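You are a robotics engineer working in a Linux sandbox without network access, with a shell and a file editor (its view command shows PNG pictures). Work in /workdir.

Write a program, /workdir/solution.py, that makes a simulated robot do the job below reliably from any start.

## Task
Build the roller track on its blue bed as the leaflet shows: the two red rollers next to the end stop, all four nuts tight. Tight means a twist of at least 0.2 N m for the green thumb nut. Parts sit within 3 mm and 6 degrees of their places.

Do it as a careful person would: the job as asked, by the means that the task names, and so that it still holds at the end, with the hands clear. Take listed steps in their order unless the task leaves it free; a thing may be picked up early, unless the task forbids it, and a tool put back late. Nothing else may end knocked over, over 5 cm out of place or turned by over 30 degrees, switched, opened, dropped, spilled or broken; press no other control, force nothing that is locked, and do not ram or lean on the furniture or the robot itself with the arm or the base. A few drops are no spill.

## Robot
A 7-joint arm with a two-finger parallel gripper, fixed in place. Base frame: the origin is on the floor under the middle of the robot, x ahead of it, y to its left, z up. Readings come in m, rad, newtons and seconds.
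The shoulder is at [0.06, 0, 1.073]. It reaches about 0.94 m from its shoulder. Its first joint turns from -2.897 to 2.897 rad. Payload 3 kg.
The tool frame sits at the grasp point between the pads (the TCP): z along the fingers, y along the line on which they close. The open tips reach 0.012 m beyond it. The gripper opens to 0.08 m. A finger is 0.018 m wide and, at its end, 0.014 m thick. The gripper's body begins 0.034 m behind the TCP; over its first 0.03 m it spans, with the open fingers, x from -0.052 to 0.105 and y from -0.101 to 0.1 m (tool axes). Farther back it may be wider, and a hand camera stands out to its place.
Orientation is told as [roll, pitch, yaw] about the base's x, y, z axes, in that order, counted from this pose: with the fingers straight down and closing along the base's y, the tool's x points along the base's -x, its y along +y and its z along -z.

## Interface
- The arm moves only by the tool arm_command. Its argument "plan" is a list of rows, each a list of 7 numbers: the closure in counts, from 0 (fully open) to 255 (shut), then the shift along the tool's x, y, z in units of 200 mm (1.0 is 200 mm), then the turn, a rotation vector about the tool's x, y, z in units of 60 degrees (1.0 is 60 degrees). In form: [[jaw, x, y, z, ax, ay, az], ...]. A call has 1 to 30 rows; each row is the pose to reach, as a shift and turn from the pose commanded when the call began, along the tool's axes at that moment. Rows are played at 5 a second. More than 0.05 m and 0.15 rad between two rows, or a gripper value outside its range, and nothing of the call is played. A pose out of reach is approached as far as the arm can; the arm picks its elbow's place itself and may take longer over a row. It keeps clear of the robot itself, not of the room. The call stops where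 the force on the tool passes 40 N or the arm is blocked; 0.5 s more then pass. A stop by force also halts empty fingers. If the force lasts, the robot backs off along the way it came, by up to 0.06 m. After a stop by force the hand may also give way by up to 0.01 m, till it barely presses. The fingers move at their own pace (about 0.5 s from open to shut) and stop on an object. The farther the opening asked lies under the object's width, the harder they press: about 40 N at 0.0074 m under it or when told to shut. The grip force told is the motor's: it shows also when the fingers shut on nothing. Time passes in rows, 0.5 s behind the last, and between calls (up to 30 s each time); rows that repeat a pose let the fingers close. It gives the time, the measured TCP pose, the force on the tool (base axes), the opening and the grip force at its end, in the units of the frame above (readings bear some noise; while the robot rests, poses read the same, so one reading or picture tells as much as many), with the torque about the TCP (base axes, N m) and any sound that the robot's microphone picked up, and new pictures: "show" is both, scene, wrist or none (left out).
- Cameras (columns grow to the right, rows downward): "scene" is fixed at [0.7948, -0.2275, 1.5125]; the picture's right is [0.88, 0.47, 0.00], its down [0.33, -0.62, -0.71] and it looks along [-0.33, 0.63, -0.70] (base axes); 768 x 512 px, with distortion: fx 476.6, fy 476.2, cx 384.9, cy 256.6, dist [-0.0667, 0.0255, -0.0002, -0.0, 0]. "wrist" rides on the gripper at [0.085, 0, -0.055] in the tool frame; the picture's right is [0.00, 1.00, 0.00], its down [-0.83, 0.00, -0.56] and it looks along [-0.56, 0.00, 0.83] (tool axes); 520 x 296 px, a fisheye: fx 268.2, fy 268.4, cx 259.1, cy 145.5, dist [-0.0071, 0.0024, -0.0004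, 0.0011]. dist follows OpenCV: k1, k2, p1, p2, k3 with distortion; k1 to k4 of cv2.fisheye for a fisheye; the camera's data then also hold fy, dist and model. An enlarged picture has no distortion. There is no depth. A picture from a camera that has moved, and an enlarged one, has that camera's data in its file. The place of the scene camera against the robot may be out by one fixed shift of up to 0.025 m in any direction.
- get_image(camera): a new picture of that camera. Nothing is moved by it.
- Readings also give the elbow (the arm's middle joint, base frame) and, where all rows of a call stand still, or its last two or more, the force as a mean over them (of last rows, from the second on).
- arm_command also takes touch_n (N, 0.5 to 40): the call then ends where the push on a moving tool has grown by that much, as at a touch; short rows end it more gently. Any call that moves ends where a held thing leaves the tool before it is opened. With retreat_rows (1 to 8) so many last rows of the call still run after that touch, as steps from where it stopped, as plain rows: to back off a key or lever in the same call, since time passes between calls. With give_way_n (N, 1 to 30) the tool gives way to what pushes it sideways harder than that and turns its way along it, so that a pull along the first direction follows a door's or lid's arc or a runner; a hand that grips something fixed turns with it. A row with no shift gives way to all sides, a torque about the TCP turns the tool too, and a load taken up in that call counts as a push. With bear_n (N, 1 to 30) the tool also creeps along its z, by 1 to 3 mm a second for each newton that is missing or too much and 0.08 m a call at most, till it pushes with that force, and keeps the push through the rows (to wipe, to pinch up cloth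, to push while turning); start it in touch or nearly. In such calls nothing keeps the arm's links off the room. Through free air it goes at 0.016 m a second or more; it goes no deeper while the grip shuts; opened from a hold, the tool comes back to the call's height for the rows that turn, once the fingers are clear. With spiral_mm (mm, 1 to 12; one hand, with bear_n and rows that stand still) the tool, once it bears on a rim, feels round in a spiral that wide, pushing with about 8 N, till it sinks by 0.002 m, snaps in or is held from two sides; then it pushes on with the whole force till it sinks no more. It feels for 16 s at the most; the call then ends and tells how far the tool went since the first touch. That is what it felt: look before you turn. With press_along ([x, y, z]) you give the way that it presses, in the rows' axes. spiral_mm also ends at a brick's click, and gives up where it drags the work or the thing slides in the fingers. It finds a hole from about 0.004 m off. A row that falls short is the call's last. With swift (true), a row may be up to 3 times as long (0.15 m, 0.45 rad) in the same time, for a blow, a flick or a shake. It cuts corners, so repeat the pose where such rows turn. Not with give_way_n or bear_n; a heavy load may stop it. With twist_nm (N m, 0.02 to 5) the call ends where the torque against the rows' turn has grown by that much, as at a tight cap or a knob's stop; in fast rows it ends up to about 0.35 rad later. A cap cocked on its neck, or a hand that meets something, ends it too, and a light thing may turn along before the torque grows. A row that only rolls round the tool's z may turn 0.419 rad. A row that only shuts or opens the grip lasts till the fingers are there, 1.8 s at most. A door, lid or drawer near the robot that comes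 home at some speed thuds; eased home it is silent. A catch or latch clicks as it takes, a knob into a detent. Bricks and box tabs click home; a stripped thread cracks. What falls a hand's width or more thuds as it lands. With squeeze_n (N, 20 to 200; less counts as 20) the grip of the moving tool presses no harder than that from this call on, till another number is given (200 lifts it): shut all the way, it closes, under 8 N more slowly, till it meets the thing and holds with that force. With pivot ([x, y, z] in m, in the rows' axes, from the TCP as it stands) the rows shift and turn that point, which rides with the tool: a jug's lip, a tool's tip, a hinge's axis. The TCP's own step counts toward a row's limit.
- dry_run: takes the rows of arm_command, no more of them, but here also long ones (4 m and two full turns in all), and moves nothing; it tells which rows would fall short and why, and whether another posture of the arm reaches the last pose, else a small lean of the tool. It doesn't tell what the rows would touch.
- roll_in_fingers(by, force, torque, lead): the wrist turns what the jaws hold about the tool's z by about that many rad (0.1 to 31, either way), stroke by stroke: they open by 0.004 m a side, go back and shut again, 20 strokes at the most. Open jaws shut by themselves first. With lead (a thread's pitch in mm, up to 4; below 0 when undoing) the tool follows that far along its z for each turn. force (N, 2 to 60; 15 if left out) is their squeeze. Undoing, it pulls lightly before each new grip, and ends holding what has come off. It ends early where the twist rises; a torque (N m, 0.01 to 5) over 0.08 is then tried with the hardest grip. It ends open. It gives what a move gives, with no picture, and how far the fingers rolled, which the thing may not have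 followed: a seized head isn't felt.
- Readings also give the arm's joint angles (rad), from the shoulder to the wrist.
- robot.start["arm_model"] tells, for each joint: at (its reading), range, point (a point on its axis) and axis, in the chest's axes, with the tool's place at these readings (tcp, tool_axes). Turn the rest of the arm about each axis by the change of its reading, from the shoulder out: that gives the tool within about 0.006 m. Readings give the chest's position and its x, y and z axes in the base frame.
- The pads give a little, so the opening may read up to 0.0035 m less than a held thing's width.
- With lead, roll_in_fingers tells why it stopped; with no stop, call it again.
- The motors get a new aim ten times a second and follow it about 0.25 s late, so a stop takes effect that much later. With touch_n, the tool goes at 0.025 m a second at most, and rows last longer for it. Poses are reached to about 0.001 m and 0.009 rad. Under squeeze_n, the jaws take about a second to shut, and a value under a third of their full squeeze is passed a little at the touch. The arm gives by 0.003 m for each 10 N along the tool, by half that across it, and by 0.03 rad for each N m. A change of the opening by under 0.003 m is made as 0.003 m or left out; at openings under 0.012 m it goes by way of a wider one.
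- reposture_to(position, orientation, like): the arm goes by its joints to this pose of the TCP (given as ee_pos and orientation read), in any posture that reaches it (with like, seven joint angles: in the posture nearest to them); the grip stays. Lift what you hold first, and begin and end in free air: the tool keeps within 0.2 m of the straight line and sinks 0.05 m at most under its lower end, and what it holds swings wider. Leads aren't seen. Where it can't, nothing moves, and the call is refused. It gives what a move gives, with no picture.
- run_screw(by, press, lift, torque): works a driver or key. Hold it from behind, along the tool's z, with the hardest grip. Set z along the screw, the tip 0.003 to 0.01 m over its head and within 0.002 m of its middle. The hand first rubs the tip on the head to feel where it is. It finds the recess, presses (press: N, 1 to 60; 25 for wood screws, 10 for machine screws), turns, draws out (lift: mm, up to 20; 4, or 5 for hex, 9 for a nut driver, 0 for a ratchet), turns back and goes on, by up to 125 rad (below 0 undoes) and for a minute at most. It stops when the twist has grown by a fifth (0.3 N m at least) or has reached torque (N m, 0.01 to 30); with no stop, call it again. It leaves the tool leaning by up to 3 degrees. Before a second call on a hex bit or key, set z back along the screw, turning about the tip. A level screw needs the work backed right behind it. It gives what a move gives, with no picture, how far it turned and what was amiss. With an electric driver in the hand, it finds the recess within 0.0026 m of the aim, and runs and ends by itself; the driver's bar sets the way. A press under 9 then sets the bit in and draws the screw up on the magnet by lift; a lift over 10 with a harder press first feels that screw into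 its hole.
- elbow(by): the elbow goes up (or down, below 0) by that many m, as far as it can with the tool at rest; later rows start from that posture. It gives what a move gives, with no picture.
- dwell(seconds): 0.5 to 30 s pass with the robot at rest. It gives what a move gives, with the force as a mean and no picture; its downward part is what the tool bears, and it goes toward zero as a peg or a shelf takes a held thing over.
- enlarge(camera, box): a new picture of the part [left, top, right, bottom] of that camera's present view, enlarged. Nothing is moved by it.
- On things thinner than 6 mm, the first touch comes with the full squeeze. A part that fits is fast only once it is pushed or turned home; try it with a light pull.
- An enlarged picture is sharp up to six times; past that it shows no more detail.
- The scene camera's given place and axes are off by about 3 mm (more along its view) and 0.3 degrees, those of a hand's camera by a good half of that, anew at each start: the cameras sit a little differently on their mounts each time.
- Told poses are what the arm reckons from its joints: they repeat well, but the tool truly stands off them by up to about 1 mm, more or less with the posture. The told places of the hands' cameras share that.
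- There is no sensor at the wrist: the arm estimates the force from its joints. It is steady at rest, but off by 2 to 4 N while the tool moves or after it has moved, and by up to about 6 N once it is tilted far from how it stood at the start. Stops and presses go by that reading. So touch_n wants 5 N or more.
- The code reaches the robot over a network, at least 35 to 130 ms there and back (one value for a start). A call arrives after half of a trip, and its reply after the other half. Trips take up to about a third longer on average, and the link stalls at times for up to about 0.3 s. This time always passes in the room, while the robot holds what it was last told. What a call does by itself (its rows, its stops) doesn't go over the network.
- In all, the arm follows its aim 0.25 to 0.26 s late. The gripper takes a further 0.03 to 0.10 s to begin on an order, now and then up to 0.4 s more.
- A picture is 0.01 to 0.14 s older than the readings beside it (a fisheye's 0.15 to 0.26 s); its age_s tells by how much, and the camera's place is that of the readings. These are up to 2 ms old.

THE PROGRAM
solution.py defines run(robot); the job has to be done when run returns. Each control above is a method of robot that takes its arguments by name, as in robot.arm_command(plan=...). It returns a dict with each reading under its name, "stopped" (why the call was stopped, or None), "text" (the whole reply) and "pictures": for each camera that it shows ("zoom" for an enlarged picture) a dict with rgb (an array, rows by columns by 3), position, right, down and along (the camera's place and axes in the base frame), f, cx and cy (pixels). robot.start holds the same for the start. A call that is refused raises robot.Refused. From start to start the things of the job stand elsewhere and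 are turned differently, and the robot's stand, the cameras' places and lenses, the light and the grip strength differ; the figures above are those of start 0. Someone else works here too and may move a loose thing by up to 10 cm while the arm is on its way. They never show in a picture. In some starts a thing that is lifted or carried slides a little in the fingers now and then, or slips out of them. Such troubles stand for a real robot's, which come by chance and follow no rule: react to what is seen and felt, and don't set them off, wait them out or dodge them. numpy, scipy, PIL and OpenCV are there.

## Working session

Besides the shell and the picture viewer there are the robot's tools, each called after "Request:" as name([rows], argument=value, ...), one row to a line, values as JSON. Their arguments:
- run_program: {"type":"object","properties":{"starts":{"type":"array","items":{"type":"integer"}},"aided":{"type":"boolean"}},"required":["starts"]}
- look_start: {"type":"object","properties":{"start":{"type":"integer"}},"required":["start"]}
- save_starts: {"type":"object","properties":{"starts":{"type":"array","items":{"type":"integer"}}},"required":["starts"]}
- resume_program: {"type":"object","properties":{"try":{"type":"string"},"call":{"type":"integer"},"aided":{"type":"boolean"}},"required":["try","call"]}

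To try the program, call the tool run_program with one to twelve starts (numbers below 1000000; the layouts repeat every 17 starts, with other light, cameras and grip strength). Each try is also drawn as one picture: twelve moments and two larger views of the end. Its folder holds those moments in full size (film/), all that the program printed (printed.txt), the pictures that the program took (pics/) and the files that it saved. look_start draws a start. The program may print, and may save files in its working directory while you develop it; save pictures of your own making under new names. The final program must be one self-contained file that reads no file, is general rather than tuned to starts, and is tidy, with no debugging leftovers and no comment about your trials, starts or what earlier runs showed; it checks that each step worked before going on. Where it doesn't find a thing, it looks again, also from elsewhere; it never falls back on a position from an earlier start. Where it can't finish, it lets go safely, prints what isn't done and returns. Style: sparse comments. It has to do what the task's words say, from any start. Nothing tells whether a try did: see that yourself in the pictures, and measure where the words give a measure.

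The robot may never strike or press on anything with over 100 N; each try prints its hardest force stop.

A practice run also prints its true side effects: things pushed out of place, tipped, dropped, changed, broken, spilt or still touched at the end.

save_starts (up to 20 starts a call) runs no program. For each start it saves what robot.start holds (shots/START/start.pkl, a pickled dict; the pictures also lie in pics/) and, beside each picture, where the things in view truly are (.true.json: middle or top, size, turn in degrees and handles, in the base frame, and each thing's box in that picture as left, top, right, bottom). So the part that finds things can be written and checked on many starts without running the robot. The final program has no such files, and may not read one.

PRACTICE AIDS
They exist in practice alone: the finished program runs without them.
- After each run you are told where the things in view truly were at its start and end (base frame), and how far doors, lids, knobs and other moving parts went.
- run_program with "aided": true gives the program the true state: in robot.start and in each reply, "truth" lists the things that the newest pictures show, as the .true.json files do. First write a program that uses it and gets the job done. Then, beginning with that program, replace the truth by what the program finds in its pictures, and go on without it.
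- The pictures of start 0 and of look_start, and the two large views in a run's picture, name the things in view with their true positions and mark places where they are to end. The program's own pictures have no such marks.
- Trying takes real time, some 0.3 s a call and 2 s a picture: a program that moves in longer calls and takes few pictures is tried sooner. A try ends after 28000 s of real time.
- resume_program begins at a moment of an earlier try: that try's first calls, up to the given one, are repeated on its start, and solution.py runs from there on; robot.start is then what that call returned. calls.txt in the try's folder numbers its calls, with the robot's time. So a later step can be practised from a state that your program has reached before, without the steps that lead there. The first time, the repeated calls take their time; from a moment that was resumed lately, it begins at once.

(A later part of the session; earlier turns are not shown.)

Request:
run_program(starts=[420,421,422,423,424,425,426,427,428,429,430,431])

```text
start 420: the program ran to its end; ended at 2007 s after 975 calls; force stops 1, the hardest at 40 N; side effects: none; picture: runs/026_start420/film.png
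truly, at the start (base frame, m): track bed middle [0.403, 0.449, 0.783], turned -39.0 degrees; steel roller middle [0.101, 0.61, 0.764], turned -135.0 degrees; steel roller middle [0.297, 0.81, 0.764], turned -135.0 degrees; steel roller middle [0.179, 0.69, 0.764], turned -135.0 degrees; steel roller middle [0.219, 0.73, 0.764], turned -135.0 degrees; red brake roller middle [0.14, 0.65, 0.764], turned -135.0 degrees; red brake roller middle [0.258, 0.77, 0.764], turned -135.0 degrees; keeper bar middle [0.243, 0.267, 0.753], turned -42.0 degrees; yellow guide rail middle [0.289, 0.319, 0.756], turned -42.0 degrees; keeper bar middle [0.266, 0.293, 0.753], turned -42.0 degrees; yellow guide rail middle [0.313, 0.346, 0.756], turned -42.0 degrees; short spacer middle [0.589, -0.032, 0.749], turned 118.0 degrees; short spacer middle [0.766, 0.178, 0.749], turned -12.0 degrees; short spacer middle [0.72, 0.067, 0.749], turned -1.0 degrees; short spacer middle [0.5, 0.217, 0.749], turned -146.0 degrees; end stop middle [0.626, 0.075, 0.77], turned -92.0 degrees
truly, at the end (base frame, m): track bed middle [0.403, 0.449, 0.783], turned -39.0 degrees; steel roller middle [0.301, 0.532, 0.773], turned 141.0 degrees; steel roller middle [0.409, 0.446, 0.773], turned 141.0 degrees; steel roller middle [0.337, 0.503, 0.773], turned 141.0 degrees; steel roller middle [0.373, 0.475, 0.773], turned 141.0 degrees; red brake roller middle [0.445, 0.416, 0.773], turned 141.0 degrees; red brake roller middle [0.481, 0.388, 0.773], turned 141.0 degrees; keeper bar middle [0.433, 0.512, 0.781], turned -39.0 degrees; yellow guide rail middle [0.434, 0.512, 0.808], turned -39.0 degrees; keeper bar middle [0.348, 0.405, 0.781], turned -39.0 degrees; yellow guide rail middle [0.347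, 0.407, 0.808], turned -39.0 degrees; short spacer middle [0.322, 0.601, 0.793], turned 154.0 degrees; short spacer middle [0.544, 0.424, 0.793], turned -64.0 degrees; short spacer middle [0.459, 0.317, 0.793], turned 32.0 degrees; short spacer middle [0.237, 0.495, 0.793], turned -79.0 degrees; end stop middle [0.525, 0.35, 0.778], turned -39.0 degrees
Setback: the part slipped out of the fingers.
The track is built.

start 421: the program ran to its end; ended at 1881 s after 919 calls; force stops 0; side effects: none; picture: runs/026_start421/film.png
truly, at the start (base frame, m): track bed middle [0.395, 0.513, 0.783], turned 141.0 degrees; steel roller middle [0.021, 0.571, 0.764], turned -130.0 degrees; steel roller middle [0.201, 0.785, 0.764], turned -130.0 degrees; steel roller middle [0.093, 0.657, 0.764], turned -130.0 degrees; steel roller middle [0.129, 0.7, 0.764], turned -130.0 degrees; red brake roller middle [0.057, 0.614, 0.764], turned -130.0 degrees; red brake roller middle [0.165, 0.742, 0.764], turned -130.0 degrees; keeper bar middle [0.217, 0.351, 0.753], turned -45.0 degrees; yellow guide rail middle [0.267, 0.4, 0.756], turned -45.0 degrees; keeper bar middle [0.242, 0.375, 0.753], turned -45.0 degrees; yellow guide rail middle [0.381, 0.34, 0.754], turned -51.0 degrees; short spacer middle [0.369, 0.214, 0.749], turned 14.0 degrees; short spacer middle [0.727, 0.417, 0.749], turned -21.0 degrees; short spacer middle [0.636, 0.345, 0.749], turned 4.0 degrees; short spacer middle [0.693, 0.382, 0.749], turned 176.0 degrees; end stop middle [0.526, 0.131, 0.77], turned -16.0 degrees
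truly, at the end (base frame, m): track bed middle [0.395, 0.513, 0.783], turned 141.0 degrees; steel roller middle [0.499, 0.432, 0.773], turned 141.0 degrees; steel roller middle [0.391, 0.518, 0.773], turned 141.0 degrees; steel roller middle [0.462, 0.46, 0.773], turned 141.0 degrees; steel roller middle [0.427, 0.489, 0.773], turned 141.0 degrees; red brake roller middle [0.354, 0.546, 0.773], turned 141.0 degrees; red brake roller middle [0.318, 0.575, 0.773], turned 142.0 degrees; keeper bar middle [0.45, 0.557, 0.781], turned -39.0 degrees; yellow guide rail middle [0.365, 0.451, 0.808], turned -39.0 degrees; keeper bar middle [0.366, 0.449, 0.781], turned -39.0 degrees; yellow guide rail middle [0.45, 0.556, 0.808], turned -38.0 degrees; short spacer middle [0.562, 0.467, 0.793], turned 15.0 degrees; short spacer middle [0.255, 0.539, 0.793], turned 16.0 degrees; short spacer middle [0.477, 0.362, 0.793], turned 9.0 degrees; short spacer middle [0.34, 0.645, 0.793], turned -149.0 degrees; end stop middle [0.272, 0.61, 0.778], turned -39.0 degrees
Setback: the part slipped out of the fingers.
The track is built.

start 422: the program ran to its end; ended at 2378 s after 1098 calls; force stops 0; side effects: none; picture: runs/026_start422/film.png
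truly, at the start (base frame, m): track bed middle [0.523, 0.413, 0.783], turned -47.0 degrees; steel roller middle [0.153, 0.505, 0.764], turned -132.0 degrees; steel roller middle [0.341, 0.712, 0.764], turned -132.0 degrees; steel roller middle [0.229, 0.588, 0.764], turned -132.0 degrees; steel roller middle [0.266, 0.629, 0.764], turned -132.0 degrees; red brake roller middle [0.191, 0.546, 0.764], turned -132.0 degrees; red brake roller middle [0.304, 0.671, 0.764], turned -132.0 degrees; keeper bar middle [0.356, 0.256, 0.753], turned -41.0 degrees; yellow guide rail middle [0.402, 0.309, 0.756], turned -41.0 degrees; keeper bar middle [0.379, 0.282, 0.753], turned -41.0 degrees; yellow guide rail middle [0.426, 0.336, 0.756], turned -41.0 degrees; short spacer middle [0.753, 0.23, 0.749], turned -8.0 degrees; short spacer middle [0.874, 0.217, 0.749], turned 106.0 degrees; short spacer middle [0.609, 0.115, 0.749], turned -70.0 degrees; short spacer middle [0.807, 0.082, 0.749], turned -36.0 degrees; end stop middle [0.702, 0.008, 0.77], turned -75.0 degrees
truly, at the end (base frame, m): track bed middle [0.523, 0.413, 0.783], turned -47.0 degrees; steel roller middle [0.433, 0.509, 0.773], turned 133.0 degrees; steel roller middle [0.528, 0.409, 0.773], turned 133.0 degrees; steel roller middle [0.465, 0.476, 0.773], turned 133.0 degrees; steel roller middle [0.496, 0.443, 0.773], turned 133.0 degrees; red brake roller middle [0.559, 0.375, 0.773], turned 133.0 degrees; red brake roller middle [0.59, 0.341, 0.773], turned 133.0 degrees; keeper bar middle [0.561, 0.471, 0.781], turned -47.0 degrees; yellow guide rail middle [0.561, 0.471, 0.808], turned -47.0 degrees; keeper bar middle [0.461, 0.379, 0.781], turned -47.0 degrees; yellow guide rail middle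 [0.461, 0.378, 0.808], turned -47.0 degrees; short spacer middle [0.364, 0.482, 0.793], turned 35.0 degrees; short spacer middle [0.558, 0.275, 0.793], turned 83.0 degrees; short spacer middle [0.657, 0.367, 0.793], turned 125.0 degrees; short spacer middle [0.463, 0.575, 0.793], turned 19.0 degrees; end stop middle [0.629, 0.298, 0.778], turned -47.0 degrees
Setback: the part slipped out of the fingers.
Setback: the part slipped out of the fingers.
Setback: the fingers could not take the spacer.
The track is built.

start 423: the program ran to its end; ended at 1836 s after 880 calls; force stops 0; side effects: none; picture: runs/026_start423/film.png
truly, at the start (base frame, m): track bed middle [0.456, 0.431, 0.783], turned -39.0 degrees; steel roller middle [0.148, 0.595, 0.764], turned -135.0 degrees; steel roller middle [0.346, 0.794, 0.764], turned -135.0 degrees; steel roller middle [0.227, 0.675, 0.764], turned -135.0 degrees; steel roller middle [0.267, 0.715, 0.764], turned -135.0 degrees; red brake roller middle [0.188, 0.635, 0.764], turned -135.0 degrees; red brake roller middle [0.306, 0.754, 0.764], turned -135.0 degrees; keeper bar middle [0.327, 0.239, 0.753], turned -47.0 degrees; yellow guide rail middle [0.377, 0.287, 0.756], turned -47.0 degrees; keeper bar middle [0.352, 0.263, 0.753], turned -47.0 degrees; yellow guide rail middle [0.404, 0.312, 0.756], turned -47.0 degrees; short spacer middle [0.765, 0.223, 0.749], turned -38.0 degrees; short spacer middle [0.675, 0.186, 0.749], turned -115.0 degrees; short spacer middle [0.634, 0.303, 0.749], turned -110.0 degrees; short spacer middle [0.45, 0.101, 0.749], turned -64.0 degrees; end stop middle [0.7, 0.051, 0.77], turned -8.0 degrees
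truly, at the end (base frame, m): track bed middle [0.456, 0.431, 0.783], turned -39.0 degrees; steel roller middle [0.354, 0.514, 0.773], turned 141.0 degrees; steel roller middle [0.462, 0.428, 0.773], turned 141.0 degrees; steel roller middle [0.39, 0.485, 0.773], turned 141.0 degrees; steel roller middle [0.426, 0.456, 0.773], turned 141.0 degrees; red brake roller middle [0.498, 0.399, 0.773], turned 141.0 degrees; red brake roller middle [0.533, 0.37, 0.773], turned 142.0 degrees; keeper bar middle [0.487, 0.494, 0.781], turned -38.0 degrees; yellow guide rail middle [0.486, 0.494, 0.808], turned -39.0 degrees; keeper bar middle [0.401, 0.387, 0.781], turned -39.0 degrees; yellow guide rail middle [0.402, 0.388, 0.808], turned -38.0 degrees; short spacer middle [0.597, 0.406, 0.793], turned -32.0 degrees; short spacer middle [0.375, 0.583, 0.793], turned -63.0 degrees; short spacer middle [0.512, 0.3, 0.793], turned -119.0 degrees; short spacer middle [0.291, 0.477, 0.793], turned -14.0 degrees; end stop middle [0.578, 0.333, 0.778], turned -38.0 degrees
Setback: the fingers could not take the spacer.
The track is built.

start 424: the program ran to its end; ended at 1787 s after 854 calls; force stops 0; side effects: none; picture: runs/026_start424/film.png
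truly, at the start (base frame, m): track bed middle [0.443, 0.551, 0.783], turned -43.0 degrees; steel roller middle [0.075, 0.643, 0.764], turned -139.0 degrees; steel roller middle [0.287, 0.827, 0.764], turned -139.0 degrees; steel roller middle [0.16, 0.717, 0.764], turned -139.0 degrees; steel roller middle [0.202, 0.753, 0.764], turned -139.0 degrees; red brake roller middle [0.117, 0.68, 0.764], turned -139.0 degrees; red brake roller middle [0.244, 0.79, 0.764], turned -139.0 degrees; keeper bar middle [0.258, 0.368, 0.753], turned -45.0 degrees; yellow guide rail middle [0.308, 0.418, 0.756], turned -45.0 degrees; keeper bar middle [0.283, 0.393, 0.753], turned -45.0 degrees; yellow guide rail middle [0.391, 0.394, 0.755], turned 131.0 degrees; short spacer middle [0.447, 0.199, 0.749], turned 160.0 degrees; short spacer middle [0.591, 0.392, 0.749], turned -173.0 degrees; short spacer middle [0.631, 0.312, 0.749], turned -28.0 degrees; short spacer middle [0.563, 0.215, 0.749], turned -151.0 degrees; end stop middle [0.641, 0.208, 0.77], turned 148.0 degrees
truly, at the end (base frame, m): track bed middle [0.443, 0.551, 0.783], turned -44.0 degrees; steel roller middle [0.348, 0.642, 0.773], turned 136.0 degrees; steel roller middle [0.448, 0.547, 0.773], turned 136.0 degrees; steel roller middle [0.381, 0.611, 0.773], turned 136.0 degrees; steel roller middle [0.414, 0.579, 0.773], turned 136.0 degrees; red brake roller middle [0.48, 0.515, 0.773], turned 136.0 degrees; red brake roller middle [0.515, 0.484, 0.773], turned 136.0 degrees; keeper bar middle [0.479, 0.612, 0.781], turned -44.0 degrees; yellow guide rail middle [0.384, 0.513, 0.808], turned -44.0 degrees; keeper bar middle [0.385, 0.513, 0.781], turned -44.0 degrees; yellow guide rail middle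 [0.478, 0.612, 0.808], turned 136.0 degrees; short spacer middle [0.281, 0.612, 0.793], turned -168.0 degrees; short spacer middle [0.58, 0.513, 0.793], turned 174.0 degrees; short spacer middle [0.486, 0.416, 0.793], turned -27.0 degrees; short spacer middle [0.375, 0.71, 0.793], turned -74.0 degrees; end stop middle [0.556, 0.443, 0.778], turned 136.0 degrees
The track is built.

start 425: the program ran to its end; ended at 2055 s after 1029 calls; force stops 0; side effects: none; picture: runs/026_start425/film.png
truly, at the start (base frame, m): track bed middle [0.519, 0.534, 0.783], turned -52.0 degrees; steel roller middle [0.166, 0.627, 0.764], turned -131.0 degrees; steel roller middle [0.351, 0.837, 0.764], turned -131.0 degrees; steel roller middle [0.24, 0.711, 0.764], turned -131.0 degrees; steel roller middle [0.277, 0.753, 0.764], turned -131.0 degrees; red brake roller middle [0.203, 0.669, 0.764], turned -131.0 degrees; red brake roller middle [0.314, 0.795, 0.764], turned -131.0 degrees; keeper bar middle [0.342, 0.365, 0.753], turned -50.0 degrees; yellow guide rail middle [0.396, 0.409, 0.756], turned -50.0 degrees; keeper bar middle [0.369, 0.387, 0.753], turned -50.0 degrees; yellow guide rail middle [0.424, 0.432, 0.756], turned -50.0 degrees; short spacer middle [0.571, 0.161, 0.749], turned 46.0 degrees; short spacer middle [0.783, 0.141, 0.749], turned 177.0 degrees; short spacer middle [0.526, 0.165, 0.749], turned 42.0 degrees; short spacer middle [0.797, 0.445, 0.749], turned -49.0 degrees; end stop middle [0.636, 0.228, 0.77], turned 33.0 degrees
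truly, at the end (base frame, m): track bed middle [0.52, 0.533, 0.783], turned -51.0 degrees; steel roller middle [0.438, 0.637, 0.773], turned 128.0 degrees; steel roller middle [0.524, 0.529, 0.773], turned 129.0 degrees; steel roller middle [0.467, 0.601, 0.773], turned 129.0 degrees; steel roller middle [0.496, 0.565, 0.773], turned 129.0 degrees; red brake roller middle [0.581, 0.457, 0.773], turned 128.0 degrees; red brake roller middle [0.553, 0.493, 0.773], turned 129.0 degrees; keeper bar middle [0.563, 0.589, 0.781], turned -51.0 degrees; yellow guide rail middle [0.563, 0.589, 0.808], turned -52.0 degrees; keeper bar middle [0.455, 0.504, 0.781], turned -51.0 degrees; yellow guide rail middle [0.456, 0.504, 0.808], turned -52.0 degrees; short spacer middle [0.474, 0.699, 0.793], turned 85.0 degrees; short spacer middle [0.545, 0.393, 0.793], turned -160.0 degrees; short spacer middle [0.368, 0.615, 0.793], turned 111.0 degrees; short spacer middle [0.651, 0.478, 0.793], turned -115.0 degrees; end stop middle [0.618, 0.411, 0.778], turned 128.0 degrees
The track is built.

start 426: the program ran to its end; ended at 12448 s after 4533 calls; force stops 10, the hardest at 40 N; side effects: none; picture: runs/026_start426/film.png
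truly, at the start (base frame, m): track bed middle [0.481, 0.545, 0.783], turned -42.0 degrees; steel roller middle [0.117, 0.6, 0.764], turned -134.0 degrees; steel roller middle [0.311, 0.802, 0.764], turned -134.0 degrees; steel roller middle [0.195, 0.681, 0.764], turned -134.0 degrees; steel roller middle [0.234, 0.721, 0.764], turned -134.0 degrees; red brake roller middle [0.156, 0.64, 0.764], turned -134.0 degrees; red brake roller middle [0.273, 0.761, 0.764], turned -134.0 degrees; keeper bar middle [0.319, 0.399, 0.753], turned -44.0 degrees; yellow guide rail middle [0.367, 0.45, 0.756], turned -44.0 degrees; keeper bar middle [0.343, 0.424, 0.753], turned -44.0 degrees; yellow guide rail middle [0.392, 0.476, 0.756], turned -44.0 degrees; short spacer middle [0.675, 0.191, 0.749], turned 76.0 degrees; short spacer middle [0.76, 0.371, 0.749], turned 67.0 degrees; short spacer middle [0.628, 0.291, 0.749], turned 110.0 degrees; short spacer middle [0.779, 0.114, 0.749], turned -143.0 degrees; end stop middle [0.544, 0.181, 0.77], turned -6.0 degrees
truly, at the end (base frame, m): track bed middle [0.481, 0.545, 0.783], turned -42.0 degrees; steel roller middle [0.384, 0.635, 0.773], turned 138.0 degrees; steel roller middle [0.486, 0.542, 0.773], turned 138.0 degrees; steel roller middle [0.418, 0.604, 0.773], turned 138.0 degrees; steel roller middle [0.452, 0.573, 0.773], turned 138.0 degrees; red brake roller middle [0.52, 0.511, 0.773], turned 138.0 degrees; red brake roller middle [0.554, 0.479, 0.773], turned 138.0 degrees; keeper bar middle [0.514, 0.607, 0.781], turned -43.0 degrees; yellow guide rail middle [0.367, 0.45, 0.756], turned -44.0 degrees; keeper bar middle [0.423, 0.506, 0.781], turned -42.0 degrees; yellow guide rail middle [0.392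, 0.476, 0.756], turned -44.0 degrees; short spacer middle [0.411, 0.703, 0.793], turned 124.0 degrees; short spacer middle [0.529, 0.41, 0.793], turned 84.0 degrees; short spacer middle [0.319, 0.602, 0.793], turned 143.0 degrees; short spacer middle [0.788, 0.03, 0.746], turned -168.0 degrees; end stop middle [0.544, 0.181, 0.77], turned -6.0 degrees
Setback: the part slipped out of the fingers.
Setback: no spacer can be taken.
Setback: no spacer can be taken.
Setback: no spacer can be taken.
Setback: the part slipped out of the fingers.
Setback: no spacer can be taken.
Setback: the part slipped out of the fingers.
Setback: the part slipped out of the fingers.
Setback: no spacer can be taken.
Setback: no spacer can be taken.
Setback: no spacer can be taken.
Setback: no spacer can be taken.
Setback: no spacer can be taken.
Setback: no spacer can be taken.
Setback: no spacer can be taken.
Setback: no spacer can be taken.
Setback: no spacer can be taken.
Setback: no spacer can be taken.
Setback: the part slipped out of the fingers.
Setback: no spacer can be taken.
Setback: the part slipped out of the fingers.
Setback: the fingers could not take the spacer.
Setback: the fingers could not take the spacer.
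Setback: the fingers could not take the spacer.
Setback: the fingers could not take the spacer.
Setback: the fingers could not take the spacer.
Not done: 1 x spacer, 2 x guide rail, 4 x thumb nut, 1 x end stop

start 427: the program ran to its end; ended at 1639 s after 829 calls; force stops 0; side effects: none; picture: runs/026_start427/film.png
truly, at the start (base frame, m): track bed middle [0.589, 0.363, 0.783], turned -43.0 degrees; steel roller middle [0.282, 0.496, 0.764], turned -137.0 degrees; steel roller middle [0.486, 0.688, 0.764], turned -137.0 degrees; steel roller middle [0.364, 0.573, 0.764], turned -137.0 degrees; steel roller middle [0.404, 0.611, 0.764], turned -137.0 degrees; red brake roller middle [0.323, 0.534, 0.764], turned -137.0 degrees; red brake roller middle [0.445, 0.65, 0.764], turned -137.0 degrees; keeper bar middle [0.416, 0.218, 0.753], turned -49.0 degrees; yellow guide rail middle [0.469, 0.263, 0.756], turned -49.0 degrees; keeper bar middle [0.442, 0.24, 0.753], turned -49.0 degrees; yellow guide rail middle [0.496, 0.287, 0.756], turned -49.0 degrees; short spacer middle [0.902, -0.06, 0.749], turned 100.0 degrees; short spacer middle [0.749, -0.128, 0.749], turned -70.0 degrees; short spacer middle [0.648, -0.022, 0.749], turned -135.0 degrees; short spacer middle [0.837, 0.2, 0.749], turned 114.0 degrees; end stop middle [0.779, -0.051, 0.77], turned -67.0 degrees
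truly, at the end (base frame, m): track bed middle [0.589, 0.362, 0.783], turned -43.0 degrees; steel roller middle [0.494, 0.453, 0.773], turned 137.0 degrees; steel roller middle [0.594, 0.359, 0.773], turned 137.0 degrees; steel roller middle [0.528, 0.422, 0.773], turned 137.0 degrees; steel roller middle [0.561, 0.39, 0.773], turned 137.0 degrees; red brake roller middle [0.628, 0.327, 0.773], turned 137.0 degrees; red brake roller middle [0.662, 0.295, 0.773], turned 136.0 degrees; keeper bar middle [0.625, 0.423, 0.781], turned -43.0 degrees; yellow guide rail middle [0.624, 0.423, 0.808], turned -43.0 degrees; keeper bar middle [0.531, 0.323, 0.781], turned -43.0 degrees; yellow guide rail middle [0.531, 0.324, 0.808], turned -44.0 degrees; short spacer middle [0.727, 0.325, 0.793], turned 131.0 degrees; short spacer middle [0.521, 0.52, 0.793], turned -23.0 degrees; short spacer middle [0.428, 0.422, 0.793], turned -131.0 degrees; short spacer middle [0.633, 0.227, 0.793], turned 145.0 degrees; end stop middle [0.703, 0.254, 0.778], turned -43.0 degrees
The track is built.

start 428: the program ran to its end; ended at 1845 s after 931 calls; force stops 1, the hardest at 40 N; side effects: none; picture: runs/026_start428/film.png
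truly, at the start (base frame, m): track bed middle [0.435, 0.502, 0.783], turned -44.0 degrees; steel roller middle [0.099, 0.65, 0.764], turned -134.0 degrees; steel roller middle [0.294, 0.851, 0.764], turned -134.0 degrees; steel roller middle [0.177, 0.731, 0.764], turned -134.0 degrees; steel roller middle [0.216, 0.771, 0.764], turned -134.0 degrees; red brake roller middle [0.138, 0.69, 0.764], turned -134.0 degrees; red brake roller middle [0.255, 0.811, 0.764], turned -134.0 degrees; keeper bar middle [0.266, 0.34, 0.753], turned -46.0 degrees; yellow guide rail middle [0.316, 0.389, 0.756], turned -46.0 degrees; keeper bar middle [0.291, 0.364, 0.753], turned -46.0 degrees; yellow guide rail middle [0.217, 0.61, 0.746], turned 41.0 degrees; short spacer middle [0.443, 0.152, 0.749], turned -6.0 degrees; short spacer middle [0.564, 0.549, 0.749], turned 66.0 degrees; short spacer middle [0.56, 0.329, 0.749], turned -154.0 degrees; short spacer middle [0.48, 0.126, 0.749], turned 20.0 degrees; end stop middle [0.612, 0.175, 0.77], turned -144.0 degrees
truly, at the end (base frame, m): track bed middle [0.435, 0.502, 0.783], turned -44.0 degrees; steel roller middle [0.34, 0.594, 0.773], turned 136.0 degrees; steel roller middle [0.44, 0.498, 0.773], turned 136.0 degrees; steel roller middle [0.373, 0.562, 0.773], turned 136.0 degrees; steel roller middle [0.406, 0.53, 0.773], turned 136.0 degrees; red brake roller middle [0.472, 0.466, 0.773], turned 136.0 degrees; red brake roller middle [0.505, 0.434, 0.773], turned 136.0 degrees; keeper bar middle [0.471, 0.562, 0.781], turned -44.0 degrees; yellow guide rail middle [0.376, 0.464, 0.808], turned -44.0 degrees; keeper bar middle [0.375, 0.464, 0.781], turned -44.0 degrees; yellow guide rail middle [0.47, 0.562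, 0.808], turned -44.0 degrees; short spacer middle [0.273, 0.563, 0.793], turned 40.0 degrees; short spacer middle [0.572, 0.463, 0.793], turned 67.0 degrees; short spacer middle [0.478, 0.365, 0.793], turned -155.0 degrees; short spacer middle [0.368, 0.661, 0.793], turned 67.0 degrees; end stop middle [0.548, 0.393, 0.778], turned -44.0 degrees
The track is built.

start 429: the program ran to its end; ended at 2176 s after 1166 calls; force stops 0; side effects: none; picture: runs/026_start429/film.png
truly, at the start (base frame, m): track bed middle [0.791, 0.085, 0.783], turned -102.0 degrees; steel roller middle [0.55, 0.384, 0.764], turned -179.0 degrees; steel roller middle [0.83, 0.387, 0.764], turned -179.0 degrees; steel roller middle [0.662, 0.385, 0.764], turned -179.0 degrees; steel roller middle [0.718, 0.386, 0.764], turned -179.0 degrees; red brake roller middle [0.606, 0.385, 0.764], turned -179.0 degrees; red brake roller middle [0.774, 0.386, 0.764], turned -179.0 degrees; keeper bar middle [0.539, 0.063, 0.753], turned -87.0 degrees; yellow guide rail middle [0.609, 0.066, 0.756], turned -87.0 degrees; keeper bar middle [0.574, 0.064, 0.753], turned -87.0 degrees; yellow guide rail middle [0.645, 0.068, 0.756], turned -87.0 degrees; short spacer middle [0.819, -0.411, 0.749], turned 152.0 degrees; short spacer middle [0.623, -0.329, 0.749], turned 99.0 degrees; short spacer middle [0.553, -0.26, 0.749], turned 179.0 degrees; short spacer middle [0.638, -0.253, 0.749], turned -18.0 degrees; end stop middle [0.796, -0.333, 0.77], turned 6.0 degrees
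truly, at the end (base frame, m): track bed middle [0.791, 0.085, 0.783], turned -102.0 degrees; steel roller middle [0.819, 0.214, 0.773], turned 78.0 degrees; steel roller middle [0.788, 0.079, 0.773], turned 78.0 degrees; steel roller middle [0.809, 0.169, 0.773], turned 78.0 degrees; steel roller middle [0.799, 0.124, 0.773], turned 78.0 degrees; red brake roller middle [0.781, 0.034, 0.773], turned 78.0 degrees; red brake roller middle [0.772, -0.011, 0.773], turned 78.0 degrees; keeper bar middle [0.861, 0.087, 0.781], turned -102.0 degrees; yellow guide rail middle [0.861, 0.087, 0.808], turned -102.0 degrees; keeper bar middle [0.727, 0.115, 0.781], turned -102.0 degrees; yellow guide rail middle [0.728, 0.115, 0.808], turned -102.0 degrees; short spacer middle [0.832, -0.051, 0.793], turned -173.0 degrees; short spacer middle [0.698, -0.024, 0.793], turned 132.0 degrees; short spacer middle [0.889, 0.227, 0.793], turned 16.0 degrees; end stop middle [0.76, -0.068, 0.778], turned 78.0 degrees; green thumb nut middle [0.889, 0.227, 0.821], turned 72.0 degrees
The track is built.

start 430: the program ran to its end; ended at 1968 s after 972 calls; force stops 0; side effects: none; picture: runs/026_start430/film.png
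truly, at the start (base frame, m): track bed middle [0.538, 0.473, 0.783], turned -45.0 degrees; steel roller middle [0.175, 0.608, 0.764], turned -141.0 degrees; steel roller middle [0.394, 0.783, 0.764], turned -141.0 degrees; steel roller middle [0.263, 0.678, 0.764], turned -141.0 degrees; steel roller middle [0.306, 0.713, 0.764], turned -141.0 degrees; red brake roller middle [0.219, 0.643, 0.764], turned -141.0 degrees; red brake roller middle [0.35, 0.748, 0.764], turned -141.0 degrees; keeper bar middle [0.37, 0.335, 0.753], turned -42.0 degrees; yellow guide rail middle [0.417, 0.387, 0.756], turned -42.0 degrees; keeper bar middle [0.393, 0.361, 0.753], turned -42.0 degrees; yellow guide rail middle [0.332, 0.569, 0.746], turned 48.0 degrees; short spacer middle [0.683, 0.042, 0.749], turned 19.0 degrees; short spacer middle [0.561, 0.275, 0.749], turned 127.0 degrees; short spacer middle [0.507, 0.219, 0.749], turned 54.0 degrees; short spacer middle [0.538, 0.143, 0.749], turned 142.0 degrees; end stop middle [0.832, 0.178, 0.77], turned 94.0 degrees
truly, at the end (base frame, m): track bed middle [0.538, 0.473, 0.783], turned -45.0 degrees; steel roller middle [0.446, 0.567, 0.773], turned 135.0 degrees; steel roller middle [0.543, 0.469, 0.773], turned 135.0 degrees; steel roller middle [0.478, 0.534, 0.773], turned 135.0 degrees; steel roller middle [0.511, 0.502, 0.773], turned 135.0 degrees; red brake roller middle [0.575, 0.436, 0.773], turned 135.0 degrees; red brake roller middle [0.608, 0.403, 0.773], turned 135.0 degrees; keeper bar middle [0.576, 0.532, 0.781], turned -45.0 degrees; yellow guide rail middle [0.479, 0.437, 0.808], turned -45.0 degrees; keeper bar middle [0.478, 0.436, 0.781], turned -45.0 degrees; yellow guide rail middle [0.575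, 0.533, 0.808], turned -45.0 degrees; short spacer middle [0.675, 0.432, 0.793], turned 50.0 degrees; short spacer middle [0.579, 0.336, 0.793], turned 128.0 degrees; short spacer middle [0.475, 0.633, 0.793], turned -173.0 degrees; end stop middle [0.649, 0.361, 0.778], turned 134.0 degrees; green thumb nut middle [0.475, 0.633, 0.821], turned 124.0 degrees
Setback: the hand was stopped on its way up.
Setback: the fingers could not take the thumb nut.
The track is built.

start 431: the program ran to its end; ended at 2272 s after 1114 calls; force stops 0; side effects: none; picture: runs/026_start431/film.png
truly, at the start (base frame, m): track bed middle [0.554, 0.535, 0.783], turned -41.0 degrees; steel roller middle [0.194, 0.586, 0.764], turned -125.0 degrees; steel roller middle [0.356, 0.814, 0.764], turned -125.0 degrees; steel roller middle [0.259, 0.677, 0.764], turned -125.0 degrees; steel roller middle [0.291, 0.723, 0.764], turned -125.0 degrees; red brake roller middle [0.226, 0.632, 0.764], turned -125.0 degrees; red brake roller middle [0.324, 0.768, 0.764], turned -125.0 degrees; keeper bar middle [0.385, 0.379, 0.753], turned -42.0 degrees; yellow guide rail middle [0.432, 0.431, 0.756], turned -42.0 degrees; keeper bar middle [0.409, 0.405, 0.753], turned -42.0 degrees; yellow guide rail middle [0.457, 0.458, 0.756], turned -42.0 degrees; short spacer middle [0.733, 0.368, 0.749], turned 126.0 degrees; short spacer middle [0.543, 0.276, 0.749], turned 171.0 degrees; short spacer middle [0.832, 0.217, 0.749], turned 83.0 degrees; short spacer middle [0.548, 0.199, 0.749], turned -174.0 degrees; end stop middle [0.669, 0.181, 0.77], turned -157.0 degrees
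truly, at the end (base frame, m): track bed middle [0.554, 0.535, 0.783], turned -41.0 degrees; steel roller middle [0.455, 0.623, 0.773], turned 139.0 degrees; steel roller middle [0.559, 0.531, 0.773], turned 139.0 degrees; steel roller middle [0.49, 0.592, 0.773], turned 139.0 degrees; steel roller middle [0.524, 0.561, 0.773], turned 139.0 degrees; red brake roller middle [0.593, 0.501, 0.773], turned 139.0 degrees; red brake roller middle [0.628, 0.471, 0.773], turned 139.0 degrees; keeper bar middle [0.587, 0.597, 0.781], turned -41.0 degrees; yellow guide rail middle [0.587, 0.597, 0.808], turned -41.0 degrees; keeper bar middle [0.497, 0.494, 0.781], turned -41.0 degrees; yellow guide rail middle [0.497, 0.493, 0.808], turned -41.0 degrees; short spacer middle [0.603, 0.401, 0.793], turned 130.0 degrees; short spacer middle [0.48, 0.69, 0.793], turned 174.0 degrees; short spacer middle [0.693, 0.502, 0.793], turned 116.0 degrees; short spacer middle [0.39, 0.588, 0.793], turned -168.0 degrees; end stop middle [0.671, 0.43, 0.778], turned -42.0 degrees
Setback: the fingers could not take the thumb nut.
The track is built.
```

```bash
cd /workdir && cat dev/lg.py; grep -n "TROUBLE\|turn_up\|make_room\|move_aside\|drag\|take_stock\|grip lean\|   !" runs/026_start426/log.txt | awk -F: '$1>60' | cut -c1-260 | sed -n 1,110p
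```

```text
import sys, re, glob
run, s, a, b = sys.argv[1], sys.argv[2], int(sys.argv[3]), int(sys.argv[4])
group = []
def flush():
    if group:
        best = max(group, key=lambda l: float(re.search(r' q(\S+)', l).group(1)))
        print(re.sub(r' +', ' ', best.strip())[:120], f'/{len(group)}' if len(group) > 1 else ''); group.clear()
for l in open(glob.glob(f'/workdir/runs/{run}_start{s}/log.txt')[0]):
    m = re.search(r'\[(\d+)\]', l)
    if not m or not a <= int(m.group(1)) <= b or 'locate_bed' in l: continue
    if re.match(r'\[\d+\]\s+(examine|is_filled) ', l):
        if group and group[0].split()[0] != l.split()[0]: flush()
        group.append(l); continue
    flush()
    if 'take_stock' in l:
        k = sys.argv[5] if len(sys.argv) > 5 else 'zz'
        print(l.split()[0], 'stock', *re.findall(k + r'\(.*?\)', l)); continue
    print(re.sub(r' real\d+', '', l.strip())[:150])
flush()
62:   ! [230] row 3: it sank and bears again, or is held from two sides the tool went since the first touch: [-0.0022, 0.0001, -0.03]
71:[254] grip lean0 yaw1.4 held(-0.2 -0.0 5.2) op13.0 grip38
74:   ! [263] row 3: it sank and bears again, or is held from two sides the tool went since the first touch: [-0.001, -0.0001, -0.0059]
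76:   ! [267] row 3: it sank and bears again, or is held from two sides the tool went since the first touch: [-0.0002, -0.001, -0.0168]
82:[289] grip lean0 yaw-0.5 held(0.5 0.0 4.6) op12.5 grip38
85:   ! [299] row 3: it sank and bears again, or is held from two sides the tool went since the first touch: [-0.0001, -0.001, -0.03]
91:[317] grip lean0 yaw1.0 held(0.1 0.0 4.8) op13.3 grip38
94:   ! [327] row 3: it sank and bears again, or is held from two sides the tool went since the first touch: [-0.0004, -0.0002, -0.03]
100:[346] grip lean0 yaw-0.7 held(-0.1 -0.0 5.1) op12.5 grip38
101:   ! [347] row 27: the held thing left the tool heard: thud
102:[347] TROUBLE the part slipped out of the fingers
103:[366] take_stock bed(469.4 555.7 738.7) yaw-42.5 leaf(-37 155 1) gu(367 448 756) gu(392 474 756) th(666 424 746) th(628 387 746) th(679 306 746) th(596 336 746) en(543 180 769) sp(760 370 748) sp(645 306 746) real1375
118:[377] turn_up spacer (646 306 746) real1416
120:[385] grip lean10 yaw0.3 held(-0.0 0.0 5.8) op12.5 grip38
132:[405] turn_up spacer (646 306 746) real1516
133:[405] make_room spacer (646 306 746) spacer (620 510 792) real1534
140:[416] grip lean0 yaw2.2 held(4.0 0.0 7.0) op12.2 grip38
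147:[428] turn_up spacer (676 222 746) real1598
148:[428] make_room spacer (676 222 746) spacer (620 510 792) real1611
155:[439] grip lean0 yaw0.7 held(0.9 -0.0 7.3) op17.6 grip37
162:[453] turn_up spacer (677 224 746) real1688
163:[453] make_room spacer (677 224 746) spacer (620 510 792) real1700
170:[464] grip lean0 yaw0.7 held(-0.1 0.0 7.1) op17.6 grip38
177:[475] turn_up spacer (675 224 746) real1763
178:[475] make_room spacer (675 224 746) spacer (620 510 792) real1775
185:[486] grip lean0 yaw0.7 held(-0.3 0.0 7.2) op17.6 grip38
192:[497] turn_up spacer (677 222 746) real1835
193:[497] make_room spacer (677 222 746) spacer (620 510 792) real1847
200:[510] grip lean0 yaw0.7 held(0.1 -0.0 7.2) op17.6 grip38
207:[521] turn_up spacer (676 222 746) real1917
208:[521] make_room spacer (676 222 746) spacer (620 510 792) real1935
215:[533] grip lean0 yaw0.7 held(-0.1 -0.0 7.4) op17.6 grip38
222:[546] turn_up spacer (677 223 746) real2013
223:[546] make_room spacer (677 223 746) spacer (620 510 792) real2029
230:[557] grip lean0 yaw0.7 held(0.0 -0.0 6.4) op17.8 grip38
237:[568] turn_up spacer (676 223 746) real2100
238:[568] make_room spacer (676 223 746) spacer (620 510 792) real2117
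245:[579] grip lean0 yaw0.7 held(0.5 0.0 6.7) op17.6 grip38
246:[584] TROUBLE no spacer can be taken
247:[603] take_stock bed(469.5 555.7 738.1) yaw-42.5 leaf(-37 155 2) gu(367 448 756) gu(392 474 756) th(666 424 746) th(628 387 746) th(679 306 746) th(596 336 746) en(543 180 769) sp(676 223 746) real2214
256:[614] turn_up spacer (677 223 746) real2238
257:[614] make_room spacer (677 223 746) spacer (619 510 792) real2250
264:[625] grip lean0 yaw0.7 held(-0.4 0.0 7.6) op17.6 grip38
271:[637] turn_up spacer (676 143 746) real2316
272:[637] make_room spacer (676 143 746) spacer (619 510 792) real2328
279:[648] grip lean0 yaw0.8 held(-0.7 -0.0 7.1) op17.8 grip38
286:[659] turn_up spacer (676 143 746) real2398
287:[659] make_room spacer (676 143 746) spacer (619 510 792) real2406
294:[670] grip lean0 yaw0.8 held(0.2 0.0 6.6) op17.8 grip38
301:[681] turn_up spacer (676 143 746) real2481
302:[681] make_room spacer (676 143 746) spacer (619 510 792) real2490
309:[692] grip lean0 yaw0.8 held(0.1 -0.0 6.9) op17.8 grip38
316:[704] turn_up spacer (676 143 746) real2576
317:[704] make_room spacer (676 143 746) spacer (619 510 792) real2584
324:[716] grip lean0 yaw0.8 held(0.1 -0.0 7.1) op17.6 grip38
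331:[727] turn_up spacer (677 143 746) real2650
332:[727] make_room spacer (677 143 746) spacer (619 510 792) real2658
339:[738] grip lean0 yaw0.9 held(-0.3 0.0 7.1) op17.6 grip38
340:   ! [743] row 5: the force on the tool passed its limit at 40 N (the readings are from after the stop) 
347:[751] turn_up spacer (675 142 746) real2736
348:[751] make_room spacer (675 142 746) spacer (619 510 792) real2745
355:[763] grip lean0 yaw0.9 held(0.3 -0.0 7.2) op17.6 grip38
362:[776] turn_up spacer (676 143 746) real2841
363:[776] make_room spacer (676 143 746) spacer (619 510 792) real2851
370:[787] grip lean0 yaw0.8 held(0.1 0.0 6.8) op17.8 grip37
371:[793] TROUBLE no spacer can be taken
372:[812] take_stock bed(469.5 555.9 738.7) yaw-42.6 leaf(-37 154 1) gu(367 448 756) gu(392 474 756) th(666 424 746) th(628 387 746) th(679 306 746) th(596 336 746) en(543 180 769) sp(676 143 745) real2956
381:[823] turn_up spacer (676 142 746) real2974
382:[823] make_room spacer (676 142 746) spacer (620 510 792) real2984
389:[834] grip lean0 yaw0.8 held(-0.3 0.0 7.1) op17.8 grip39
396:[845] turn_up spacer (676 63 746) real3065
397:[845] make_room spacer (676 63 746) spacer (620 510 792) real3073
404:[856] grip lean0 yaw1.0 held(0.1 0.0 6.9) op17.8 grip38
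411:[867] turn_up spacer (676 63 746) real3137
412:[867] make_room spacer (676 63 746) spacer (620 510 792) real3146
419:[878] grip lean0 yaw1.0 held(0.3 0.0 7.3) op17.6 grip38
420:   ! [881] row 6: the force on the tool passed its limit at 40 N (the readings are from after the stop) 
427:[889] turn_up spacer (676 62 746) real3221
428:[889] make_room spacer (676 62 746) spacer (620 510 792) real3229
435:[900] grip lean0 yaw1.0 held(-0.1 -0.0 6.5) op17.8 grip38
442:[911] turn_up spacer (676 63 746) real3298
443:[911] make_room spacer (676 63 746) spacer (620 510 792) real3305
450:[922] grip lean0 yaw1.0 held(0.1 0.0 6.8) op17.8 grip38
457:[933] turn_up spacer (676 63 746) real3387
458:[933] make_room spacer (676 63 746) spacer (620 510 792) real3394
465:[944] grip lean0 yaw1.0 held(0.1 0.0 7.2) op17.6 grip38
472:[955] turn_up spacer (677 63 746) real3458
473:[955] make_room spacer (677 63 746) spacer (620 510 792) real3466
480:[966] grip lean0 yaw1.0 held(0.2 0.0 7.3) op17.6 grip38
487:[977] turn_up spacer (676 63 746) real3519
488:[977] make_room spacer (676 63 746) spacer (620 510 792) real3527
495:[988] grip lean0 yaw1.0 held(-0.3 -0.0 6.5) op17.8 grip38
496:[993] TROUBLE no spacer can be taken
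497:[1012] take_stock bed(469.5 555.7 738.5) yaw-42.5 leaf(-37 155 2) gu(367 448 756) gu(392 474 756) th(666 424 746) th(628 387 746) th(679 306 746) th(596 336 746) en(543 180 769) sp(676 63 746) real3600
506:[1023] turn_up spacer (676 63 746) real3623
507:[1023] make_room spacer (676 63 746) spacer (620 510 792) real3630
514:[1037] grip lean0 yaw1.0 held(-0.3 -0.0 7.5) op17.6 grip38
521:[1048] turn_up spacer (675 142 745) real3695
522:[1048] make_room spacer (675 142 745) spacer (620 510 792) real3703
529:[1059] grip lean0 yaw0.8 held(-0.1 0.0 8.1) op17.6 grip38
536:[1070] turn_up spacer (677 142 746) real3752
537:[1070] make_room spacer (677 142 746) spacer (620 510 792) real3760
544:[1081] grip lean0 yaw0.8 held(-0.6 -0.0 6.3) op17.8 grip38
551:[1092] turn_up spacer (676 142 746) real3820
552:[1092] make_room spacer (676 142 746) spacer (620 510 792) real3829
559:[1103] grip lean0 yaw0.9 held(0.4 -0.0 7.8) op17.6 grip38
566:[1114] turn_up spacer (677 143 746) real3879
567:[1114] make_room spacer (677 143 746) spacer (620 510 792) real3888
574:[1125] grip lean0 yaw0.9 held(-0.3 0.0 6.7) op17.8 grip38
581:[1136] turn_up spacer (676 143 746) real3940
```

```bash
cd /workdir && python3 dev/lg.py 026 426 340 445 sp; sed -n '/^377 /,/^406 /p' runs/026_start426/moves.txt | grep -v "^##" | cut -c1-190; grep -v "^##" runs/026_start426/moves.txt | sed -n '/^73[89] /,/^745 /p' | cut -c1-200
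```

```text
[346] grip lean0 yaw-0.7 held(-0.1 -0.0 5.1) op12.5 grip38
! [347] row 27: the held thing left the tool heard: thud
[347] TROUBLE the part slipped out of the fingers
[366] stock sp(760 370 748) sp(645 306 746)
[366] fill spacer (142 -68 53)
[372] is_filled spacer z106 q0.43 d(4.1 0.6 8.0) r(0.0 0.0 0.0) (530.9 407.5 845.6) /6
[374] examine spacer z8 q0.44 d(0.4 -1.0 -0.0) r(0.0 0.0 0.0) (645.0 306.6 748.4) 
[377] examine spacer! z6 q0.94 d(0.6 0.8 -0.5) r(-38.6 0.0 0.0) (645.6 306.3 745.8) /5
[377] turn_up spacer (646 306 746)
[379] examine spacer z8 q1.00 d(-0.4 0.6 -0.0) r(0.0 0.0 0.0) (759.4 370.2 748.4) 
[385] grip lean10 yaw0.3 held(-0.0 0.0 5.8) op12.5 grip38
[388]   inspect_grip spacer z108 q0.90 d(0.0 0.1 -0.4) r(-0.0 0.1 0.0) (527.4 409.2 847.7)
[391] lower True off(0.6 0.5 -0.8) F(1.2 0.3 1.1)
[400] is_filled spacer z52 q0.94 d(0.5 0.3 0.1) r(0.0 0.0 0.0) (528.4 410.0 792.0) 
[400] fill spacer (142 68 53)
[402] examine spacer z8 q0.52 d(6.4 -0.0 -0.0) r(0.0 0.0 0.0) (651.2 303.1 748.4) 
[405] examine spacer! z6 q0.94 d(0.6 -0.1 0.2) r(-0.0 0.0 0.0) (645.7 306.2 745.8) /5
[405] turn_up spacer (646 306 746)
[405] make_room spacer (646 306 746) spacer (620 510 792)
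[407] examine spacer z8 q0.51 d(-1.0 0.3 -0.0) r(0.0 0.0 0.0) (645.0 306.9 748.4) 
[410] examine spacer! z6 q0.91 d(0.7 0.2 -0.2) r(-0.3 0.0 0.0) (645.6 306.4 745.7) /5
[416] grip lean0 yaw2.2 held(4.0 0.0 7.0) op12.2 grip38
[425] examine spacer z8 q0.51 d(-0.4 -0.2 -0.0) r(0.0 0.0 0.0) (675.7 222.9 748.4) 
[428] examine spacer! z6 q0.97 d(0.5 -0.3 0.3) r(0.5 0.0 -0.0) (676.3 222.5 746.0) /5
[428] turn_up spacer (676 222 746)
[428] make_room spacer (676 222 746) spacer (620 510 792)
[430] examine spacer z8 q0.51 d(0.7 -0.1 -0.0) r(0.0 0.0 0.0) (675.7 222.9 748.4) 
[433] examine spacer! z6 q0.93 d(0.5 -0.1 0.2) r(-0.1 0.0 0.0) (676.2 222.6 746.0) /5
[439] grip lean0 yaw0.7 held(0.9 -0.0 7.3) op17.6 grip37
738 t1880 arm_23 touch_n=15 p(676.4 142.8 853.6) o(0.0 0.1 61.9) F(2.0 1.4 -1.3) T(-0.09 -0.19 -0.17) op17.6/38 j0.3,-0.0  
739 t1882 arm_6  p(676.5 142.8 853.7) o(0.0 0.1 61.9) F(2.1 1.5 -1.2) T(-0.09 -0.18 -0.16) op17.6/38 j0.3,-0.0  
740 t1887 arm_19 touch_n=6 p(676.5 143.2 768.9) o(0.0 0.1 61.9) F(1.5 0.4 1.2) T(0.15 -0.05 -0.10) op17.6/38 j0.3,-0.0  
741 t1888 arm_4  p(675.8 142.0 768.6) o(0.0 0.1 61.4) F(0.1 1.2 0.5) T(-0.01 -0.23 -0.19) op17.6/38 j0.3,-0.0  
742 t1889 arm_4  p(675.8 142.0 768.6) o(0.1 0.1 61.9) F(0.6 0.9 0.0) T(0.04 -0.17 -0.16) op17.6/38 j0.3,-0.0  
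743 t1891 arm_6 touch_n=6 p(675.3 142.1 752.8) o(0.1 0.1 61.9) F(0.8 1.1 0.1) T(-0.19 0.01 -0.15) op17.6/38 j0.3,-0.0 row 5: the force on the tool passed its limit at 40 N (the readings are from after
744 t1892 arm_3  p(675.2 142.1 752.7) o(0.1 0.1 61.9) F(1.0 1.4 -1.1) T(-0.18 -0.02 -0.13) op23.7/0 j0.3,-0.0  
745 t1897 arm_22 touch_n=15 p(675.8 142.7 851.6) o(0.1 0.1 61.9) F(1.7 0.0 1.9) T(-0.03 -0.08 -0.10) op23.7/0 j0.3,-0.0  
```

```bash
cd /workdir && for s in 420 421 422 423 424 425 427 428 429 430 431; do echo "== $s"; grep "TROUBLE\|turn_up\|make_room\|move_aside\|drag\|tip_over\|centre_el\|passed its limit\|out of reach\|lower False\|blocked" runs/026_start$s/log.txt | sed 's/ real[0-9]*//' | cut -c1-110; done
```

```text
== 420
   ! [753] row 1: the force on the tool passed its limit at 40 N (the readings are from after the stop) 
[860] TROUBLE the part slipped out of the fingers
[895] turn_up end stop (630 125 750)
[922] turn_up end stop (482 97 790)
[943] centre_elbow
== 421
[254] TROUBLE the part slipped out of the fingers
== 422
[282] TROUBLE the part slipped out of the fingers
[312] turn_up spacer (602 465 747)
[347] turn_up spacer (602 465 747)
[379] turn_up spacer (602 465 747)
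[387] TROUBLE the part slipped out of the fingers
[418] turn_up spacer (602 465 747)
[426] TROUBLE the fingers could not take the spacer
[458] turn_up spacer (602 465 747)
[490] turn_up spacer (602 465 747)
[490] make_room spacer (602 465 747) spacer (658 368 794)
[515] turn_up spacer (734 273 747)
== 423
[280] TROUBLE the fingers could not take the spacer
== 424
== 425
[139] make_room steel roller (351 836 765) steel roller (523 529 774)
[139] move_aside red roller (314 794 764)
== 427
== 428
   ! [200] row 7: the force on the tool passed its limit at 40 N (the readings are from after the stop) 
== 429
[363] make_room spacer (819 -411 749) spacer (832 -51 792)
[363] move_aside end stop (796 -333 770)
== 430
[53] move_aside thumb nut (690 499 747)
[257] lower False off(-0.7 0.4 13.1) F(0.4 -0.2 2.8)
[259] TROUBLE the hand was stopped on its way up
[703] TROUBLE the fingers could not take the thumb nut
== 431
[435] TROUBLE the fingers could not take the thumb nut
```

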